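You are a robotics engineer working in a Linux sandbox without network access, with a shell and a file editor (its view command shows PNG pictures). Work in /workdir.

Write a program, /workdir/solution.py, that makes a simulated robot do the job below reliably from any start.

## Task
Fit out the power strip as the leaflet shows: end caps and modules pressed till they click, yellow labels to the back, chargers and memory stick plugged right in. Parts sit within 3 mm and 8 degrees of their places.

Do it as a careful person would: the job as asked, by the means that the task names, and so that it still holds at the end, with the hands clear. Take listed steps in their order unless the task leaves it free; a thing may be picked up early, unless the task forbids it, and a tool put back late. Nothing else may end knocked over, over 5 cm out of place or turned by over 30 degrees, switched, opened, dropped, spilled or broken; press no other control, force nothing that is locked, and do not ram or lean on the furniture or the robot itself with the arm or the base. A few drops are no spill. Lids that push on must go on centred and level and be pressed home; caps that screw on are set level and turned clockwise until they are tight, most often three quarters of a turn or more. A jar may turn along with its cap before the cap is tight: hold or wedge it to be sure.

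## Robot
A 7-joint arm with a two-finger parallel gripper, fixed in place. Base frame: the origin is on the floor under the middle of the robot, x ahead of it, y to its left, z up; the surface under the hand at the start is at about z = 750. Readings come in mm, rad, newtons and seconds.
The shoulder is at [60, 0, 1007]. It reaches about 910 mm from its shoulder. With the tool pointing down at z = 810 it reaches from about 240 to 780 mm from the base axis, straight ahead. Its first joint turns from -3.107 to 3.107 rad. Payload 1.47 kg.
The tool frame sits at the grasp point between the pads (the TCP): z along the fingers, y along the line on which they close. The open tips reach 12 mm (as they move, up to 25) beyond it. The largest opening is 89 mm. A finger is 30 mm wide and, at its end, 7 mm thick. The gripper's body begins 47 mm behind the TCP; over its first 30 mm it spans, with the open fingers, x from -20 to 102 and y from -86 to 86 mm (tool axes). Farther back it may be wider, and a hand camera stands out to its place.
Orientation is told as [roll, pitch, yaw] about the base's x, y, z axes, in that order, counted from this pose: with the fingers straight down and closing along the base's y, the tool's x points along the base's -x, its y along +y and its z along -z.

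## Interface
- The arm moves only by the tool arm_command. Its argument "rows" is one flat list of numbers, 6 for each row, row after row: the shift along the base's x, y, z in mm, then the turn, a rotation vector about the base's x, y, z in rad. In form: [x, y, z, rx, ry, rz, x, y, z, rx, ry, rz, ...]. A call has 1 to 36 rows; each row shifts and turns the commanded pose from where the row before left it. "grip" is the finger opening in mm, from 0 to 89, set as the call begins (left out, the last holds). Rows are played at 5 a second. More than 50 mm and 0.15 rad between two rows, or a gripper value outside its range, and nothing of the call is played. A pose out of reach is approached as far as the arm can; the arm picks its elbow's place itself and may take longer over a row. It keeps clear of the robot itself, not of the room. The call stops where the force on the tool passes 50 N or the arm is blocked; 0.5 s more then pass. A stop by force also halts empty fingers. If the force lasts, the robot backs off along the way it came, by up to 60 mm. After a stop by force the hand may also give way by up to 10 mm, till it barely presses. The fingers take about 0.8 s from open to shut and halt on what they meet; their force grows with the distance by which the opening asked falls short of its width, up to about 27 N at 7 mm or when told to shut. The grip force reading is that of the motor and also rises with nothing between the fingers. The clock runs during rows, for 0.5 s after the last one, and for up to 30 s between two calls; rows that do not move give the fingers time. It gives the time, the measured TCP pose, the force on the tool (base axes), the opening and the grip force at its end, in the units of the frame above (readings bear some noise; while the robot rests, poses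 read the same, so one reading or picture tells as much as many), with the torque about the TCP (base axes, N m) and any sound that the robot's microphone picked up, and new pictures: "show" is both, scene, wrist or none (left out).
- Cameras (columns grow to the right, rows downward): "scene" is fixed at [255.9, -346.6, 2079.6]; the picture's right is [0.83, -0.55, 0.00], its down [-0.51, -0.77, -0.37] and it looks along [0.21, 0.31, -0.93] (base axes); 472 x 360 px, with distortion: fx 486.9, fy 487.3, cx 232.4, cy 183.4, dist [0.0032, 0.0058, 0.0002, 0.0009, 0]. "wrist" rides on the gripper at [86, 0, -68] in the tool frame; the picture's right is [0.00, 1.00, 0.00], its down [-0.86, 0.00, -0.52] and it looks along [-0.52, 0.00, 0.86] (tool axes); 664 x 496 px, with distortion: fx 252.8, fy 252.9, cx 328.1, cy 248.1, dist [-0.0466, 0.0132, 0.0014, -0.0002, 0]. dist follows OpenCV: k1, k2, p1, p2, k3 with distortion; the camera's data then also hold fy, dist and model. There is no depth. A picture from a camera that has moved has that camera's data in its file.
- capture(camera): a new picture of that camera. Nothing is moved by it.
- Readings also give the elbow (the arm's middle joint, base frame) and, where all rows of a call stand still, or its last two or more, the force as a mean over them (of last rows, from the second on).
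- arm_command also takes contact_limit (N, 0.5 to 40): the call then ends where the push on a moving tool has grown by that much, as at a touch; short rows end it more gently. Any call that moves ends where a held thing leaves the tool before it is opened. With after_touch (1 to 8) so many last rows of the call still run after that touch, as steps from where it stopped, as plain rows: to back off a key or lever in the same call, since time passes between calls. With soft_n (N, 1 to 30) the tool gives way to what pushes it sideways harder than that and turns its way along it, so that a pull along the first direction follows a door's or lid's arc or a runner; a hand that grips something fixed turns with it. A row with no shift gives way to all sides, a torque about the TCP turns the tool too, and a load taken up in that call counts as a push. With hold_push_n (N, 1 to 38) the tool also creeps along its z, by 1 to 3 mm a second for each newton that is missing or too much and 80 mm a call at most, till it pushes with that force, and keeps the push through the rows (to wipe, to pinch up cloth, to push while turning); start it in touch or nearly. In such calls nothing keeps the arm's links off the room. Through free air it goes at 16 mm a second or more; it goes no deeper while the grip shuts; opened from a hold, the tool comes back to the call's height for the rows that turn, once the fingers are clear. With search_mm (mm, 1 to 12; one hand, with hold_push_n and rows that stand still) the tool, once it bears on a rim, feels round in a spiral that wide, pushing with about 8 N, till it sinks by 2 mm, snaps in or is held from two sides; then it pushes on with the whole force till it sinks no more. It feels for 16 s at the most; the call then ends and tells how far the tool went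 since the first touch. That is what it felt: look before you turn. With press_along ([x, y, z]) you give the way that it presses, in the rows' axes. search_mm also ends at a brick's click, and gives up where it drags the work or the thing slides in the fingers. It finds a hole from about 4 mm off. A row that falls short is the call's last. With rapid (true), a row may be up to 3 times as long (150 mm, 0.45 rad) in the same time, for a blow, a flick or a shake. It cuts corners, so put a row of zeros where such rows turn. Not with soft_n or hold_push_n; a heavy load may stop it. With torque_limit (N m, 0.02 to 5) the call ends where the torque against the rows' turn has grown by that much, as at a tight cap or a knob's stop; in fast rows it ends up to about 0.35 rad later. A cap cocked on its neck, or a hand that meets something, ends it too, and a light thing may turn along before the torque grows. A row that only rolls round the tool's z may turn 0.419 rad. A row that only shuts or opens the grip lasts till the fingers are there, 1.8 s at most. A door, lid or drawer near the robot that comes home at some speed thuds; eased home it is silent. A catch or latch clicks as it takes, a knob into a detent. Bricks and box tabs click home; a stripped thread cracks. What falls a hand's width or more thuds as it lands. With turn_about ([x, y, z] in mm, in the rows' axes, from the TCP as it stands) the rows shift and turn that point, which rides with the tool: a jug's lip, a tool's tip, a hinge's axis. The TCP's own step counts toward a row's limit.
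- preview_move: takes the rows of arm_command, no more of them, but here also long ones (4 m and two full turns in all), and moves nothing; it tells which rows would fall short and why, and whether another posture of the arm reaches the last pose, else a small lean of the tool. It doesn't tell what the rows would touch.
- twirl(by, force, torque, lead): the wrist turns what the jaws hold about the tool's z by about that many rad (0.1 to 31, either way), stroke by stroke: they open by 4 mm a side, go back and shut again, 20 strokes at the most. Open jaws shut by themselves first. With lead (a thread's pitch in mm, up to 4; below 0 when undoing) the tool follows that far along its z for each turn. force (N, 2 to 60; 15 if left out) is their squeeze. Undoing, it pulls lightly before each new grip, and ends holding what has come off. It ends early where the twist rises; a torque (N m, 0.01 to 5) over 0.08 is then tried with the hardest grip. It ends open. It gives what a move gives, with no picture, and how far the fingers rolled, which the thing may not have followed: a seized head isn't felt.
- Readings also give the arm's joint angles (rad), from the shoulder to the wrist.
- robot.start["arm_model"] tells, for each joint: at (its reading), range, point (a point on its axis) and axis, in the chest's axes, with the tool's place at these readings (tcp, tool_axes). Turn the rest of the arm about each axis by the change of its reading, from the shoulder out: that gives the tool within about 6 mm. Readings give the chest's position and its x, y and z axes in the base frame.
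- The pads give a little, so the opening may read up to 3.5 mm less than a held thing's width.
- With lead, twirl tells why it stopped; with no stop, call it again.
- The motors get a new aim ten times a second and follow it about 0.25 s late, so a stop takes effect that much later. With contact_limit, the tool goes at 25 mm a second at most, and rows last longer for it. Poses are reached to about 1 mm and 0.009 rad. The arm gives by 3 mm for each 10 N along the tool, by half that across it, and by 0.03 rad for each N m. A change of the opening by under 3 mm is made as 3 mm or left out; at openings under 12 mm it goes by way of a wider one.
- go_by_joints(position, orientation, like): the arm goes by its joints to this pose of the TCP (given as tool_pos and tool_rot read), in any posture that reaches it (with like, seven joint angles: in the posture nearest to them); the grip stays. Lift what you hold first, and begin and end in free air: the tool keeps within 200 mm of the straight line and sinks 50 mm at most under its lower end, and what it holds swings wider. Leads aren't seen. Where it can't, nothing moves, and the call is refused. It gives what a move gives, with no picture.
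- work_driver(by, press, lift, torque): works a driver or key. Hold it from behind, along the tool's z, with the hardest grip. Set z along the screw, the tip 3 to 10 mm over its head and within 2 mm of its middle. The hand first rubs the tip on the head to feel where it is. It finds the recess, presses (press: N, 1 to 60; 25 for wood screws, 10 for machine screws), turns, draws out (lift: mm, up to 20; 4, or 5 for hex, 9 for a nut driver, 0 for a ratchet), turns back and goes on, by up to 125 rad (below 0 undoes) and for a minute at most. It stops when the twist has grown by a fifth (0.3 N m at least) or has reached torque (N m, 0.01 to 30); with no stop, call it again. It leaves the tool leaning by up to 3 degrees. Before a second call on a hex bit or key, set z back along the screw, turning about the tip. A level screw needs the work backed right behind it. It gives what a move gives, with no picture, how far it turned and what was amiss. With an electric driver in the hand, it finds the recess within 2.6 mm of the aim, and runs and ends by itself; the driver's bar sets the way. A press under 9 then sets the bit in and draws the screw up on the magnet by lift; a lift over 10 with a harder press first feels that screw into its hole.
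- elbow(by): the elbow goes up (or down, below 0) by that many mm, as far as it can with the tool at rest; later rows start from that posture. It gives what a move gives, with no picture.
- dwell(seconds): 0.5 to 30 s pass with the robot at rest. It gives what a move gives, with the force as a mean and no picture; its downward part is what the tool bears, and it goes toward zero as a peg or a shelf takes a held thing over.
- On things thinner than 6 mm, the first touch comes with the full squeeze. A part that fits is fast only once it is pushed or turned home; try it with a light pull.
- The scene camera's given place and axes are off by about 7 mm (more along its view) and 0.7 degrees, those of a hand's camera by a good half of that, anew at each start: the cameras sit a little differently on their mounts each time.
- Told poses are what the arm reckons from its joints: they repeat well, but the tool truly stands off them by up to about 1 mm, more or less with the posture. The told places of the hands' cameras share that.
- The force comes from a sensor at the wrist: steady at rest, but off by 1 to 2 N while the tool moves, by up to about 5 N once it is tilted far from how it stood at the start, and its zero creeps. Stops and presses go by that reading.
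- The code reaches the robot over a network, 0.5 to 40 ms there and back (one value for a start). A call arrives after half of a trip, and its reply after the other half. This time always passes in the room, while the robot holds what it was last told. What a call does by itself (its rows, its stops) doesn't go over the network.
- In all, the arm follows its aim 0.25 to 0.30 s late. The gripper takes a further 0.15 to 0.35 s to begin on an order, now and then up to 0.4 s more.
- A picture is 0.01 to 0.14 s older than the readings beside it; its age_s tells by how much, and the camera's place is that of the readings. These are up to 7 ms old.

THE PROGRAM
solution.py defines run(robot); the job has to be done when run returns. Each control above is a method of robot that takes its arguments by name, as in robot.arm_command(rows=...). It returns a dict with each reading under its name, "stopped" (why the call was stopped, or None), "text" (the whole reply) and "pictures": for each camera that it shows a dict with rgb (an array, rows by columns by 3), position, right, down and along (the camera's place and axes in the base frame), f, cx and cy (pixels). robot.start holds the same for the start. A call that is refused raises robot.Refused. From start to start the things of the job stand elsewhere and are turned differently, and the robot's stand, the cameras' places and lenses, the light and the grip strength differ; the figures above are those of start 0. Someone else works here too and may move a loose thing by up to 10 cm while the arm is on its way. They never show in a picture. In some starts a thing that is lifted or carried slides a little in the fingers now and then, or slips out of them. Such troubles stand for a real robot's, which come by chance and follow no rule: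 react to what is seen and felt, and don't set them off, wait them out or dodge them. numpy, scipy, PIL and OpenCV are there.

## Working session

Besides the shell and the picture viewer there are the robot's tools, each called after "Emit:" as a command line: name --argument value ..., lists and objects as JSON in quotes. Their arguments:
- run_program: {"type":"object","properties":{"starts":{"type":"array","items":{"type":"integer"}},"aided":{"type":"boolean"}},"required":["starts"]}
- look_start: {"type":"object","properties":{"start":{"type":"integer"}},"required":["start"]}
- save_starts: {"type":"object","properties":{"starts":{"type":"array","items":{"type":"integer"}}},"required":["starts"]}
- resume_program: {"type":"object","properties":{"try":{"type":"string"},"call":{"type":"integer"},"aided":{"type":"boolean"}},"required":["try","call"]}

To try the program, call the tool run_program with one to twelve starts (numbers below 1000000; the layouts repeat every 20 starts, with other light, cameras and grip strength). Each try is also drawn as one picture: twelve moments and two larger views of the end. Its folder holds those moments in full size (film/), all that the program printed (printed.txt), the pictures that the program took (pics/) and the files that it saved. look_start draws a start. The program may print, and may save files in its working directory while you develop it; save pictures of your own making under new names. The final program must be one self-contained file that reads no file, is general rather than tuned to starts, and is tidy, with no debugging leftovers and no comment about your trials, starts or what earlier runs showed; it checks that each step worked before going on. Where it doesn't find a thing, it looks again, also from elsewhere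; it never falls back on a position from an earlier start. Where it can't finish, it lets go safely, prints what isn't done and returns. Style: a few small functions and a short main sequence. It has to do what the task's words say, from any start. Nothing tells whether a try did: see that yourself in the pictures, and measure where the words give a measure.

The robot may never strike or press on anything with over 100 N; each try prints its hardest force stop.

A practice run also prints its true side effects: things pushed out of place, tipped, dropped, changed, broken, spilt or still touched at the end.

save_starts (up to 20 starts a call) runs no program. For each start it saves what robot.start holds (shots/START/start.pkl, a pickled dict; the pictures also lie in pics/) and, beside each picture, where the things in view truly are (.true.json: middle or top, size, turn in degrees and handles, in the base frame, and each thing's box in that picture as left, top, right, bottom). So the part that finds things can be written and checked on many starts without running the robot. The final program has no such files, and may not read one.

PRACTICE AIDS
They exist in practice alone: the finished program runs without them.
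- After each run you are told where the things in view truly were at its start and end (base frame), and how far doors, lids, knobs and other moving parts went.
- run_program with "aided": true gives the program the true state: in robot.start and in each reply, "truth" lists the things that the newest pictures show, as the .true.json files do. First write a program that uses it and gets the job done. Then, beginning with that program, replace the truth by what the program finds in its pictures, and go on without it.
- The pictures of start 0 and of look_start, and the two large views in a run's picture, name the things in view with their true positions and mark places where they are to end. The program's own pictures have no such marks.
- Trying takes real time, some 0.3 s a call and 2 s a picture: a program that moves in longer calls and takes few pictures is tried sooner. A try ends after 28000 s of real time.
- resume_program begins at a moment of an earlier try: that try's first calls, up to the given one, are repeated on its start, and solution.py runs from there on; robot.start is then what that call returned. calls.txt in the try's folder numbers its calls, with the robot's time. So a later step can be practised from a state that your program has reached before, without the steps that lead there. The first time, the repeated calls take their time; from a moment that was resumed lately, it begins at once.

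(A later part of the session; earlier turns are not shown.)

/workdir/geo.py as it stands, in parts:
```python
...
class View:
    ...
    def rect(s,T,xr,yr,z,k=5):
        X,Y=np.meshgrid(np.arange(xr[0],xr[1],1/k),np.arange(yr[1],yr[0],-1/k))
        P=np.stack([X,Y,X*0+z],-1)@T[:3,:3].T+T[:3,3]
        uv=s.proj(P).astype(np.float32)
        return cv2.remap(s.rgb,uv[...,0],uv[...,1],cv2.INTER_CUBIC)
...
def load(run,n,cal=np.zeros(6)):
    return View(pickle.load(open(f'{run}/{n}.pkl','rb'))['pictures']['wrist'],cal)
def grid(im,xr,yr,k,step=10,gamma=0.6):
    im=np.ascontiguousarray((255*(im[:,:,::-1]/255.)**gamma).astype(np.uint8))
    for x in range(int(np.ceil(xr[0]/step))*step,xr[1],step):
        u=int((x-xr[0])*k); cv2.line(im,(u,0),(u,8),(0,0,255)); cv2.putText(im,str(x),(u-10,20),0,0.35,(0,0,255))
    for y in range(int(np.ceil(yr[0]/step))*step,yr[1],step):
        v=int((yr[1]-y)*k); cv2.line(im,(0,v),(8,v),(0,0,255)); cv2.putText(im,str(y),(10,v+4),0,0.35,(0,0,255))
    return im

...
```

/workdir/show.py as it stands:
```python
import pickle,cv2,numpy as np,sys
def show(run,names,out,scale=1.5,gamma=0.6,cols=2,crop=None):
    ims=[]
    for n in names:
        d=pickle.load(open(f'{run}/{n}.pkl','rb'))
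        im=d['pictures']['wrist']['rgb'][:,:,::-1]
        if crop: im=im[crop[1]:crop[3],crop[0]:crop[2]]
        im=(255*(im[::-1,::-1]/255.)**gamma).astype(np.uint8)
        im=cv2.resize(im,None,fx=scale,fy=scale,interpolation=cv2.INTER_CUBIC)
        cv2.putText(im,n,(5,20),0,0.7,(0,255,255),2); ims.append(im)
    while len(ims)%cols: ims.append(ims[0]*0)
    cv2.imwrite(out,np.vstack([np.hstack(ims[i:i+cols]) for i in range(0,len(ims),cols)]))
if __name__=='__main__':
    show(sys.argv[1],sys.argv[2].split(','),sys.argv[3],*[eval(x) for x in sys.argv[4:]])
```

Emit:
run_program --starts '[20,21,22,24,25,28,29,31,32,35,36,38]' --aided true

```text
start 20: the program ran to its end; ended at 69 s after 66 calls; force stops 0; side effects: none; picture: runs/007_start20/film.png
truly, at the start (base frame, mm): power strip middle [586.0, 2.0, 771.0], turned -81.0 degrees; end cap middle [566.0, -240.0, 776.0], turned -97.0 degrees; end cap middle [566.0, -325.0, 776.0], turned -80.0 degrees; switch module middle [619.0, 327.0, 773.0], turned -80.0 degrees; white socket module middle [627.0, 249.0, 773.0], turned -90.0 degrees; orange socket module middle [610.0, 404.0, 773.0], turned -75.0 degrees; usb module middle [538.0, 288.0, 773.0], turned -87.0 degrees; network module middle [526.0, 397.0, 773.0], turned -79.0 degrees; video module middle [562.0, 229.0, 764.0], turned -104.0 degrees; blank module middle [532.0, 343.0, 773.0], turned -82.0 degrees; white charger middle [653.0, -295.0, 791.0], turned -90.0 degrees; black charger middle [653.0, -225.0, 791.0], turned -90.0 degrees; memory stick middle [653.0, -367.0, 791.0], turned -90.0 degrees; parts tray middle [628.0, -295.0, 763.0], turned -90.0 degrees; spray head middle [816.0, -236.0, 884.0],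 turned -71.0 degrees; spray trigger middle [826.0, -265.0, 960.0], turned to -0.0 degrees (shut 0.0, open 19.0)
truly, at the end (base frame, mm): power strip middle [586.0, 2.0, 771.0], turned -81.0 degrees; end cap middle [566.0, -240.0, 776.0], turned -97.0 degrees; end cap middle [566.0, -325.0, 776.0], turned -80.0 degrees; switch module middle [619.0, 327.0, 773.0], turned -80.0 degrees; white socket module middle [627.0, 249.0, 773.0], turned -90.0 degrees; orange socket module middle [610.0, 404.0, 773.0], turned -75.0 degrees; usb module middle [538.0, 288.0, 773.0], turned -87.0 degrees; network module middle [526.0, 397.0, 773.0], turned -79.0 degrees; video module middle [562.0, 229.0, 764.0], turned -104.0 degrees; blank module middle [532.0, 343.0, 773.0], turned -82.0 degrees; white charger middle [653.0, -295.0, 791.0], turned -90.0 degrees; black charger middle [653.0, -225.0, 791.0], turned -90.0 degrees; memory stick middle [653.0, -367.0, 791.0], turned -90.0 degrees; parts tray middle [599.0, 325.0, 755.0], turned -84.0 degrees; leaflet middle [861.0, 98.0, 883.0], turned -83.0 degrees
truly, parts that move: spray trigger turns from 0 (shut) to 19 (open) degrees: -0 at the start, -0 to -0 on the way, -0 at the end

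start 21: the program ran to its end; ended at 77 s after 70 calls; force stops 0; side effects: none; picture: runs/007_start21/film.png
truly, at the start (base frame, mm): power strip middle [620.0, 60.0, 771.0], turned -90.0 degrees; end cap middle [585.0, -225.0, 776.0], turned -84.0 degrees; end cap middle [604.0, -308.0, 776.0], turned -67.0 degrees; switch module middle [685.0, 365.0, 773.0], turned -86.0 degrees; white socket module middle [685.0, 287.0, 773.0], turned -96.0 degrees; orange socket module middle [685.0, 443.0, 773.0], turned -81.0 degrees; usb module middle [600.0, 335.0, 773.0], turned -93.0 degrees; network module middle [600.0, 445.0, 773.0], turned -85.0 degrees; video module middle [526.0, 155.0, 760.0], turned 17.0 degrees; blank module middle [600.0, 390.0, 773.0], turned -88.0 degrees; white charger middle [682.0, -259.0, 791.0], turned -77.0 degrees; black charger middle [667.0, -191.0, 791.0], turned -77.0 degrees; memory stick middle [699.0, -329.0, 791.0], turned -77.0 degrees; parts tray middle [658.0, -265.0, 763.0], turned -77.0 degrees; spray head middle [866.0, -186.0, 884.0], turned -71.0 degrees; spray trigger middle [876.0, -215.0, 960.0], turned to -0.0 degrees (shut 0.0, open 19.0)
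truly, at the end (base frame, mm): power strip middle [620.0, 60.0, 771.0], turned -90.0 degrees; end cap middle [585.0, -225.0, 776.0], turned -84.0 degrees; end cap middle [604.0, -308.0, 776.0], turned -67.0 degrees; switch module middle [685.0, 365.0, 773.0], turned -86.0 degrees; white socket module middle [685.0, 287.0, 773.0], turned -96.0 degrees; orange socket module middle [685.0, 443.0, 773.0], turned -81.0 degrees; usb module middle [600.0, 335.0, 773.0], turned -93.0 degrees; network module middle [600.0, 445.0, 773.0], turned -85.0 degrees; video module middle [526.0, 155.0, 760.0], turned 17.0 degrees; blank module middle [600.0, 390.0, 773.0], turned -88.0 degrees; white charger middle [682.0, -259.0, 791.0], turned -77.0 degrees; black charger middle [667.0, -191.0, 791.0], turned -77.0 degrees; memory stick middle [699.0, -329.0, 791.0], turned -77.0 degrees; parts tray middle [665.0, 365.0, 755.0], turned -90.0 degrees; leaflet middle [902.0, 150.0, 883.0], turned -88.0 degrees
truly, parts that move: spray trigger turns from 0 (shut) to 19 (open) degrees: -0 at the start, -0 to -0 on the way, -0 at the end; spray nozzle turns from 0 (shut) to 90 (open) degrees: 0 at the start, 0 to 0 on the way, 0 at the end

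start 22: the program ran to its end; ended at 80 s after 70 calls; force stops 0; side effects: none; picture: runs/007_start22/film.png
truly, at the start (base frame, mm): power strip middle [520.0, 60.0, 771.0], turned -90.0 degrees; end cap middle [483.0, -222.0, 776.0], turned -109.0 degrees; end cap middle [465.0, -305.0, 776.0], turned -92.0 degrees; switch module middle [557.0, 379.0, 773.0], turned -91.0 degrees; white socket module middle [550.0, 301.0, 773.0], turned -101.0 degrees; orange socket module middle [563.0, 457.0, 773.0], turned -86.0 degrees; usb module middle [469.0, 356.0, 773.0], turned -98.0 degrees; network module middle [478.0, 466.0, 773.0], turned -90.0 degrees; video module middle [476.0, 297.0, 764.0], turned 82.0 degrees; blank module middle [474.0, 411.0, 773.0], turned -93.0 degrees; white charger middle [556.0, -295.0, 791.0], turned -102.0 degrees; black charger middle [572.0, -227.0, 791.0], turned -102.0 degrees; memory stick middle [541.0, -365.0, 791.0], turned -102.0 degrees; parts tray middle [532.0, -289.0, 763.0], turned -102.0 degrees; spray head middle [766.0, -186.0, 884.0], turned -71.0 degrees; spray nozzle middle [783.0, -237.0, 995.0], turned to 0.0 degrees (shut 0.0, open 90.0)
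truly, at the end (base frame, mm): power strip middle [520.0, 60.0, 771.0], turned -90.0 degrees; end cap middle [483.0, -222.0, 776.0], turned -109.0 degrees; end cap middle [465.0, -305.0, 776.0], turned -92.0 degrees; switch module middle [557.0, 379.0, 773.0], turned -91.0 degrees; white socket module middle [550.0, 301.0, 773.0], turned -101.0 degrees; orange socket module middle [563.0, 457.0, 773.0], turned -86.0 degrees; usb module middle [469.0, 356.0, 773.0], turned -98.0 degrees; network module middle [478.0, 466.0, 773.0], turned -90.0 degrees; video module middle [476.0, 297.0, 764.0], turned 82.0 degrees; blank module middle [474.0, 411.0, 773.0], turned -93.0 degrees; white charger middle [556.0, -295.0, 791.0], turned -102.0 degrees; black charger middle [572.0, -227.0, 791.0], turned -102.0 degrees; memory stick middle [541.0, -365.0, 791.0], turned -102.0 degrees; parts tray middle [537.0, 381.0, 755.0], turned -95.0 degrees; leaflet middle [794.0, 163.0, 883.0], turned -94.0 degrees
truly, parts that move: spray nozzle turns from 0 (shut) to 90 (open) degrees: 0 at the start, 0 to 0 on the way, 0 at the end; spray trigger turns from 0 (shut) to 19 (open) degrees: -0 at the start, -0 to -0 on the way, -0 at the end

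start 24: the program ran to its end; ended at 84 s after 72 calls; force stops 0; side effects: none; picture: runs/007_start24/film.png
truly, at the start (base frame, mm): power strip middle [545.0, -51.0, 771.0], turned -74.0 degrees; end cap middle [497.0, -318.0, 776.0], turned -106.0 degrees; end cap middle [483.0, -402.0, 776.0], turned -89.0 degrees; switch module middle [585.0, 265.0, 773.0], turned -86.0 degrees; white socket module middle [585.0, 187.0, 773.0], turned -96.0 degrees; orange socket module middle [585.0, 343.0, 773.0], turned -81.0 degrees; usb module middle [500.0, 235.0, 773.0], turned -93.0 degrees; network module middle [500.0, 345.0, 773.0], turned -85.0 degrees; video module middle [425.0, 159.0, 760.0], turned 27.0 degrees; blank module middle [500.0, 290.0, 773.0], turned -88.0 degrees; white charger middle [574.0, -386.0, 791.0], turned -99.0 degrees; black charger middle [585.0, -317.0, 791.0], turned -99.0 degrees; memory stick middle [562.0, -458.0, 791.0], turned -99.0 degrees; parts tray middle [565.0, 265.0, 755.0], turned -90.0 degrees
truly, at the end (base frame, mm): power strip middle [545.0, -51.0, 771.0], turned -74.0 degrees; end cap middle [497.0, -318.0, 776.0], turned -106.0 degrees; end cap middle [483.0, -402.0, 776.0], turned -89.0 degrees; switch module middle [585.0, 265.0, 773.0], turned -86.0 degrees; white socket module middle [585.0, 187.0, 773.0], turned -96.0 degrees; orange socket module middle [630.0, 349.0, 773.0], turned -88.0 degrees; usb module middle [500.0, 235.0, 773.0], turned -93.0 degrees; network module middle [500.0, 345.0, 773.0], turned -85.0 degrees; blank module middle [500.0, 290.0, 773.0], turned -88.0 degrees; white charger middle [574.0, -386.0, 791.0], turned -99.0 degrees; black charger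 middle [585.0, -317.0, 791.0], turned -99.0 degrees; memory stick middle [562.0, -458.0, 791.0], turned -99.0 degrees; parts tray middle [565.0, 265.0, 755.0], turned -90.0 degrees; leaflet middle [797.0, 66.0, 883.0], turned -93.0 degrees

start 25: the program ran to its end; ended at 75 s after 68 calls; force stops 0; side effects: none; picture: runs/007_start25/film.png
truly, at the start (base frame, mm): power strip middle [570.0, 110.0, 771.0], turned -90.0 degrees; end cap middle [513.0, -149.0, 776.0], turned -91.0 degrees; end cap middle [523.0, -233.0, 776.0], turned -74.0 degrees; switch module middle [635.0, 415.0, 773.0], turned -86.0 degrees; white socket module middle [635.0, 337.0, 773.0], turned -96.0 degrees; orange socket module middle [635.0, 493.0, 773.0], turned -81.0 degrees; usb module middle [550.0, 385.0, 773.0], turned -93.0 degrees; network module middle [550.0, 495.0, 773.0], turned -85.0 degrees; video module middle [440.0, 218.0, 760.0], turned -75.0 degrees; blank module middle [550.0, 440.0, 773.0], turned -88.0 degrees; white charger middle [606.0, -194.0, 791.0], turned -84.0 degrees; black charger middle [598.0, -124.0, 791.0], turned -84.0 degrees; memory stick middle [614.0, -265.0, 791.0], turned -84.0 degrees; spray head middle [816.0, -136.0, 884.0], turned -71.0 degrees; parts tray middle [581.0, -197.0, 763.0], turned -84.0 degrees; spray trigger middle [826.0, -165.0, 960.0], turned to -0.0 degrees (shut 0.0, open 19.0)
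truly, at the end (base frame, mm): power strip middle [570.0, 110.0, 771.0], turned -90.0 degrees; end cap middle [513.0, -149.0, 776.0], turned -91.0 degrees; end cap middle [523.0, -233.0, 776.0], turned -74.0 degrees; switch module middle [635.0, 415.0, 773.0], turned -86.0 degrees; white socket module middle [635.0, 337.0, 773.0], turned -96.0 degrees; orange socket module middle [635.0, 493.0, 773.0], turned -81.0 degrees; usb module middle [550.0, 385.0, 773.0], turned -93.0 degrees; network module middle [550.0, 495.0, 773.0], turned -85.0 degrees; blank module middle [550.0, 440.0, 773.0], turned -88.0 degrees; white charger middle [606.0, -194.0, 791.0], turned -84.0 degrees; black charger middle [598.0, -124.0, 791.0], turned -84.0 degrees; memory stick middle [614.0, -265.0, 791.0], turned -84.0 degrees; parts tray middle [615.0, 415.0, 755.0], turned -90.0 degrees; leaflet middle [864.0, 222.0, 883.0], turned -92.0 degrees
truly, parts that move: spray trigger turns from 0 (shut) to 19 (open) degrees: -0 at the start, -0 to -0 on the way, -0 at the end; spray nozzle turns from 0 (shut) to 90 (open) degrees: 0 at the start, 0 to 0 on the way, 0 at the end

start 28: the program ran to its end; ended at 82 s after 72 calls; force stops 0; side effects: none; picture: runs/007_start28/film.png
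truly, at the start (base frame, mm): power strip middle [584.0, 39.0, 771.0], turned 47.0 degrees; end cap middle [524.0, -211.0, 776.0], turned -97.0 degrees; end cap middle [524.0, -296.0, 776.0], turned -80.0 degrees; switch module middle [635.0, 365.0, 773.0], turned -86.0 degrees; white socket module middle [635.0, 287.0, 773.0], turned -96.0 degrees; orange socket module middle [635.0, 443.0, 773.0], turned -81.0 degrees; usb module middle [550.0, 335.0, 773.0], turned -93.0 degrees; network module middle [550.0, 445.0, 773.0], turned -85.0 degrees; video module middle [446.0, 255.0, 760.0], turned 161.0 degrees; blank module middle [550.0, 390.0, 773.0], turned -88.0 degrees; white charger middle [611.0, -266.0, 791.0], turned -90.0 degrees; black charger middle [611.0, -196.0, 791.0], turned -90.0 degrees; memory stick middle [611.0, -338.0, 791.0], turned -90.0 degrees; parts tray middle [615.0, 365.0, 755.0], turned -90.0 degrees
truly, at the end (base frame, mm): power strip middle [584.0, 39.0, 771.0], turned 47.0 degrees; end cap middle [524.0, -211.0, 776.0], turned -97.0 degrees; end cap middle [524.0, -296.0, 776.0], turned -80.0 degrees; switch module middle [635.0, 365.0, 773.0], turned -86.0 degrees; white socket module middle [635.0, 287.0, 773.0], turned -96.0 degrees; orange socket module middle [635.0, 443.0, 773.0], turned -81.0 degrees; usb module middle [550.0, 335.0, 773.0], turned -93.0 degrees; network module middle [550.0, 445.0, 773.0], turned -85.0 degrees; video module middle [446.0, 255.0, 760.0], turned 161.0 degrees; blank module middle [550.0, 390.0, 773.0], turned -88.0 degrees; white charger middle [611.0, -266.0, 791.0], turned -90.0 degrees; black charger middle [611.0, -196.0, 791.0], turned -90.0 degrees; memory stick middle [611.0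, -338.0, 791.0], turned -90.0 degrees; parts tray middle [615.0, 365.0, 755.0], turned -90.0 degrees
truly, parts that move: spray trigger turns from 0 (shut) to 19 (open) degrees: -0 at the start, -0 to -0 on the way, -0 at the end

start 29: the program ran to its end; ended at 75 s after 70 calls; force stops 0; side effects: none; picture: runs/007_start29/film.png
truly, at the start (base frame, mm): power strip middle [540.0, -30.0, 771.0], turned -99.0 degrees; end cap middle [509.0, -299.0, 776.0], turned -109.0 degrees; end cap middle [491.0, -383.0, 776.0], turned -92.0 degrees; switch module middle [561.0, 311.0, 773.0], turned -75.0 degrees; white socket module middle [575.0, 235.0, 773.0], turned -85.0 degrees; orange socket module middle [547.0, 388.0, 773.0], turned -70.0 degrees; usb module middle [483.0, 266.0, 773.0], turned -82.0 degrees; network module middle [463.0, 375.0, 773.0], turned -74.0 degrees; video module middle [414.0, 178.0, 760.0], turned 0.0 degrees; blank module middle [473.0, 321.0, 773.0], turned -77.0 degrees; white charger middle [583.0, -371.0, 791.0], turned -102.0 degrees; black charger middle [597.0, -302.0, 791.0], turned -102.0 degrees; memory stick middle [568.0, -441.0, 791.0], turned -102.0 degrees; spray head middle [766.0, -286.0, 884.0], turned -71.0 degrees; spray trigger middle [776.0, -315.0, 960.0], turned to -0.0 degrees (shut 0.0, open 19.0); spray nozzle middle [783.0, -337.0, 995.0], turned to 0.0 degrees (shut 0.0, open 90.0)
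truly, at the end (base frame, mm): power strip middle [540.0, -30.0, 771.0], turned -99.0 degrees; end cap middle [509.0, -299.0, 776.0], turned -109.0 degrees; end cap middle [491.0, -383.0, 776.0], turned -92.0 degrees; switch module middle [561.0, 311.0, 773.0], turned -75.0 degrees; white socket module middle [575.0, 235.0, 773.0], turned -85.0 degrees; orange socket module middle [547.0, 388.0, 773.0], turned -70.0 degrees; usb module middle [483.0, 266.0, 773.0], turned -82.0 degrees; network module middle [463.0, 375.0, 773.0], turned -74.0 degrees; video module middle [414.0, 178.0, 760.0], turned 0.0 degrees; blank module middle [473.0, 321.0, 773.0], turned -77.0 degrees; white charger middle [583.0, -371.0, 791.0], turned -102.0 degrees; black charger middle [597.0, -302.0, 791.0], turned -102.0 degrees; memory stick middle [568.0, -441.0, 791.0], turned -102.0 degrees; parts tray middle [541.0, 308.0, 755.0], turned -79.0 degrees
truly, parts that move: spray trigger turns from 0 (shut) to 19 (open) degrees: -0 at the start, -0 to -0 on the way, -0 at the end; spray nozzle turns from 0 (shut) to 90 (open) degrees: 0 at the start, 0 to 0 on the way, 0 at the end

start 31: the program ran to its end; ended at 75 s after 70 calls; force stops 0; side effects: none; picture: runs/007_start31/film.png
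truly, at the start (base frame, mm): power strip middle [547.0, 0.0, 771.0], turned 101.0 degrees; end cap middle [511.0, -244.0, 776.0], turned -101.0 degrees; end cap middle [505.0, -329.0, 776.0], turned -84.0 degrees; switch module middle [585.0, 315.0, 773.0], turned -86.0 degrees; white socket module middle [585.0, 237.0, 773.0], turned -96.0 degrees; orange socket module middle [585.0, 393.0, 773.0], turned -81.0 degrees; usb module middle [500.0, 285.0, 773.0], turned -93.0 degrees; network module middle [500.0, 395.0, 773.0], turned -85.0 degrees; video module middle [421.0, 242.0, 760.0], turned -174.0 degrees; blank module middle [500.0, 340.0, 773.0], turned -88.0 degrees; white charger middle [594.0, -306.0, 791.0], turned -94.0 degrees; black charger middle [599.0, -236.0, 791.0], turned -94.0 degrees; memory stick middle [589.0, -377.0, 791.0], turned -94.0 degrees; spray head middle [766.0, -236.0, 884.0], turned -71.0 degrees; parts tray middle [569.0, -304.0, 763.0], turned -94.0 degrees
truly, at the end (base frame, mm): power strip middle [547.0, 0.0, 771.0], turned 101.0 degrees; end cap middle [511.0, -244.0, 776.0], turned -101.0 degrees; end cap middle [505.0, -329.0, 776.0], turned -84.0 degrees; switch module middle [585.0, 315.0, 773.0], turned -86.0 degrees; white socket module middle [585.0, 237.0, 773.0], turned -96.0 degrees; orange socket module middle [585.0, 393.0, 773.0], turned -81.0 degrees; usb module middle [500.0, 285.0, 773.0], turned -93.0 degrees; network module middle [500.0, 395.0, 773.0], turned -85.0 degrees; video module middle [421.0, 242.0, 760.0], turned -174.0 degrees; blank module middle [500.0, 340.0, 773.0], turned -88.0 degrees; white charger middle [594.0, -306.0, 791.0], turned -94.0 degrees; black charger middle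 [599.0, -236.0, 791.0], turned -94.0 degrees; memory stick middle [589.0, -377.0, 791.0], turned -94.0 degrees; parts tray middle [565.0, 315.0, 755.0], turned -90.0 degrees; leaflet middle [799.0, 73.0, 883.0], turned -89.0 degrees
truly, parts that move: spray nozzle turns from 0 (shut) to 90 (open) degrees: 0 at the start, 0 to 0 on the way, 0 at the end

start 32: the program ran to its end; ended at 89 s after 72 calls; force stops 0; side effects: none; picture: runs/007_start32/film.png
truly, at the start (base frame, mm): power strip middle [546.0, 53.0, 771.0], turned -109.0 degrees; end cap middle [502.0, -218.0, 776.0], turned -94.0 degrees; end cap middle [506.0, -303.0, 776.0], turned -77.0 degrees; switch module middle [576.0, 352.0, 773.0], turned -85.0 degrees; white socket module middle [577.0, 274.0, 773.0], turned -95.0 degrees; orange socket module middle [575.0, 430.0, 773.0], turned -80.0 degrees; usb module middle [491.0, 321.0, 773.0], turned -92.0 degrees; network module middle [490.0, 431.0, 773.0], turned -84.0 degrees; video module middle [493.0, 284.0, 764.0], turned 89.0 degrees; blank module middle [490.0, 376.0, 773.0], turned -87.0 degrees; white charger middle [592.0, -268.0, 791.0], turned -87.0 degrees; black charger middle [588.0, -198.0, 791.0], turned -87.0 degrees; memory stick middle [596.0, -340.0, 791.0], turned -87.0 degrees; parts tray middle [556.0, 352.0, 755.0], turned -89.0 degrees; leaflet middle [803.0, 161.0, 883.0], turned -87.0 degrees; spray head middle [766.0, -186.0, 884.0], turned -71.0 degrees
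truly, at the end (base frame, mm): power strip middle [546.0, 53.0, 771.0], turned -109.0 degrees; end cap middle [502.0, -218.0, 776.0], turned -94.0 degrees; end cap middle [506.0, -303.0, 776.0], turned -77.0 degrees; switch module middle [576.0, 352.0, 773.0], turned -85.0 degrees; white socket module middle [577.0, 274.0, 773.0], turned -95.0 degrees; orange socket module middle [575.0, 430.0, 773.0], turned -80.0 degrees; usb module middle [491.0, 321.0, 773.0], turned -92.0 degrees; network module middle [490.0, 431.0, 773.0], turned -84.0 degrees; video module middle [493.0, 284.0, 764.0], turned 89.0 degrees; blank module middle [490.0, 376.0, 773.0], turned -87.0 degrees; white charger middle [592.0, -268.0, 791.0], turned -87.0 degrees; black charger middle [588.0, -198.0, 791.0], turned -87.0 degrees; memory stick middle [596.0, -340.0, 791.0], turned -87.0 degrees; parts tray middle [556.0, 352.0, 755.0], turned -89.0 degrees; leaflet middle [803.0, 161.0, 883.0], turned -87.0 degrees
truly, parts that move: spray trigger turns from 0 (shut) to 19 (open) degrees: -0 at the start, -0 to -0 on the way, -0 at the end; spray nozzle turns from 0 (shut) to 90 (open) degrees: 0 at the start, 0 to 0 on the way, 0 at the end

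start 35: the program ran to its end; ended at 84 s after 72 calls; force stops 0; side effects: none; picture: runs/007_start35/film.png
truly, at the start (base frame, mm): power strip middle [533.0, 16.0, 771.0], turned -112.0 degrees; end cap middle [497.0, -284.0, 776.0], turned -84.0 degrees; end cap middle [516.0, -367.0, 776.0], turned -67.0 degrees; switch module middle [585.0, 315.0, 773.0], turned -86.0 degrees; white socket module middle [585.0, 237.0, 773.0], turned -96.0 degrees; orange socket module middle [585.0, 393.0, 773.0], turned -81.0 degrees; usb module middle [500.0, 285.0, 773.0], turned -93.0 degrees; network module middle [500.0, 395.0, 773.0], turned -85.0 degrees; video module middle [404.0, 260.0, 760.0], turned 44.0 degrees; blank module middle [500.0, 340.0, 773.0], turned -88.0 degrees; white charger middle [594.0, -318.0, 791.0], turned -77.0 degrees; black charger middle [579.0, -250.0, 791.0], turned -77.0 degrees; memory stick middle [610.0, -388.0, 791.0], turned -77.0 degrees; parts tray middle [565.0, 315.0, 755.0], turned -90.0 degrees
truly, at the end (base frame, mm): power strip middle [533.0, 16.0, 771.0], turned -112.0 degrees; end cap middle [497.0, -284.0, 776.0], turned -84.0 degrees; end cap middle [516.0, -367.0, 776.0], turned -67.0 degrees; switch module middle [585.0, 315.0, 773.0], turned -86.0 degrees; white socket module middle [585.0, 237.0, 773.0], turned -96.0 degrees; orange socket module middle [585.0, 393.0, 773.0], turned -81.0 degrees; usb module middle [500.0, 285.0, 773.0], turned -93.0 degrees; network module middle [500.0, 395.0, 773.0], turned -85.0 degrees; video module middle [404.0, 260.0, 760.0], turned 44.0 degrees; blank module middle [500.0, 340.0, 773.0], turned -88.0 degrees; white charger middle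 [594.0, -318.0, 791.0], turned -77.0 degrees; black charger middle [579.0, -250.0, 791.0], turned -77.0 degrees; memory stick middle [610.0, -388.0, 791.0], turned -77.0 degrees; parts tray middle [565.0, 315.0, 755.0], turned -90.0 degrees; leaflet middle [819.0, 87.0, 883.0], turned -95.0 degrees
truly, parts that move: spray trigger turns from 0 (shut) to 19 (open) degrees: -0 at the start, -0 to -0 on the way, -0 at the end; spray nozzle turns from 0 (shut) to 90 (open) degrees: 0 at the start, 0 to 0 on the way, 0 at the end

start 36: the program ran to its end; ended at 78 s after 70 calls; force stops 0; side effects: none; picture: runs/007_start36/film.png
truly, at the start (base frame, mm): power strip middle [620.0, -40.0, 771.0], turned -90.0 degrees; end cap middle [599.0, -330.0, 776.0], turned -104.0 degrees; end cap middle [588.0, -414.0, 776.0], turned -87.0 degrees; switch module middle [685.0, 265.0, 773.0], turned -86.0 degrees; white socket module middle [685.0, 187.0, 773.0], turned -96.0 degrees; orange socket module middle [685.0, 343.0, 773.0], turned -81.0 degrees; usb module middle [600.0, 235.0, 773.0], turned -93.0 degrees; network module middle [600.0, 345.0, 773.0], turned -85.0 degrees; video module middle [535.0, 78.0, 760.0], turned 5.0 degrees; blank module middle [600.0, 290.0, 773.0], turned -88.0 degrees; white charger middle [678.0, -396.0, 791.0], turned -97.0 degrees; black charger middle [687.0, -326.0, 791.0], turned -97.0 degrees; memory stick middle [669.0, -467.0, 791.0], turned -97.0 degrees; parts tray middle [653.0, -393.0, 763.0], turned -97.0 degrees; spray head middle [866.0, -286.0, 884.0], turned -71.0 degrees
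truly, at the end (base frame, mm): power strip middle [620.0, -40.0, 771.0], turned -90.0 degrees; end cap middle [599.0, -330.0, 776.0], turned -104.0 degrees; end cap middle [588.0, -414.0, 776.0], turned -87.0 degrees; switch module middle [685.0, 265.0, 773.0], turned -86.0 degrees; white socket module middle [685.0, 187.0, 773.0], turned -96.0 degrees; orange socket module middle [685.0, 343.0, 773.0], turned -81.0 degrees; usb module middle [600.0, 235.0, 773.0], turned -93.0 degrees; network module middle [600.0, 345.0, 773.0], turned -85.0 degrees; video module middle [535.0, 78.0, 760.0], turned 5.0 degrees; blank module middle [600.0, 290.0, 773.0], turned -88.0 degrees; white charger middle [678.0, -396.0, 791.0], turned -97.0 degrees; black charger middle [687.0, -326.0, 791.0], turned -97.0 degrees; memory stick middle [669.0, -467.0, 791.0], turned -97.0 degrees; parts tray middle [665.0, 265.0, 755.0], turned -90.0 degrees; leaflet middle [911.0, 42.0, 883.0], turned -84.0 degrees
truly, parts that move: spray trigger turns from 0 (shut) to 19 (open) degrees: -0 at the start, -0 to -0 on the way, -0 at the end

start 38: the program ran to its end; ended at 75 s after 68 calls; force stops 0; side effects: none; picture: runs/007_start38/film.png
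truly, at the start (base frame, mm): power strip middle [520.0, 60.0, 771.0], turned -90.0 degrees; end cap middle [463.0, -228.0, 776.0], turned -101.0 degrees; end cap middle [458.0, -313.0, 776.0], turned -84.0 degrees; switch module middle [578.0, 385.0, 773.0], turned -85.0 degrees; white socket module middle [580.0, 307.0, 773.0], turned -95.0 degrees; orange socket module middle [576.0, 463.0, 773.0], turned -80.0 degrees; usb module middle [494.0, 353.0, 773.0], turned -92.0 degrees; network module middle [491.0, 463.0, 773.0], turned -84.0 degrees; video module middle [495.0, 300.0, 773.0], turned -97.0 degrees; blank module middle [492.0, 408.0, 773.0], turned -87.0 degrees; white charger middle [546.0, -288.0, 791.0], turned -94.0 degrees; black charger middle [551.0, -218.0, 791.0], turned -94.0 degrees; memory stick middle [542.0, -360.0, 791.0], turned -94.0 degrees
truly, at the end (base frame, mm): power strip middle [520.0, 60.0, 771.0], turned -90.0 degrees; end cap middle [463.0, -228.0, 776.0], turned -101.0 degrees; end cap middle [458.0, -313.0, 776.0], turned -84.0 degrees; switch module middle [578.0, 385.0, 773.0], turned -85.0 degrees; white socket module middle [580.0, 307.0, 773.0], turned -95.0 degrees; orange socket module middle [576.0, 463.0, 773.0], turned -80.0 degrees; usb module middle [494.0, 353.0, 773.0], turned -92.0 degrees; network module middle [491.0, 463.0, 773.0], turned -84.0 degrees; blank module middle [492.0, 408.0, 773.0], turned -87.0 degrees; white charger middle [546.0, -288.0, 791.0], turned -94.0 degrees; black charger middle [551.0, -218.0, 791.0], turned -94.0 degrees; memory stick middle [542.0, -360.0, 791.0], turned -94.0 degrees; parts tray middle [558.0, 385.0, 755.0], turned -89.0 degrees; leaflet middle [780.0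, 120.0, 883.0], turned -90.0 degrees
```

```bash
cd /workdir
cat > m2.py <<'E'
from geo import *
cal=np.load('cal13.npy')
R0=np.diag([-1.,1,-1])
ims=[]
for g in [89,45,20]:
    d=pickle.load(open(f'runs/005_start13/g{g}.pkl','rb')); v=View(d['pictures']['wrist'],cal); l=d['last']
    R=Rot.from_euler('xyz',l['tool_rot']).as_matrix()@R0; w=l['opening']
    if g==89:
        T=np.eye(4); T[:3,:3]=R@np.array([[1,0,0],[0,0,1],[0,-1,0.]]); T[:3,3]=l['tool_pos']
        ims.append(grid(v.rect(T,(-40,40),(-35,55),w/2,6),(-40,40),(-35,55),6,gamma=.45))
    T=np.eye(4); T[:3,:3]=R@np.array([[0,0,1],[1,0,0],[0,-1,0.]]); T[:3,3]=l['tool_pos']
    ims.append(grid(v.rect(T,(0,90),(-35,55),12,6),(0,90),(-35,55),6,gamma=.45))
cv2.imwrite('v/t1.png',cv2.resize(np.hstack(ims),None,fx=.85,fy=.85,interpolation=cv2.INTER_AREA))
E
python3 m2.py
```

```text
(no output)
```

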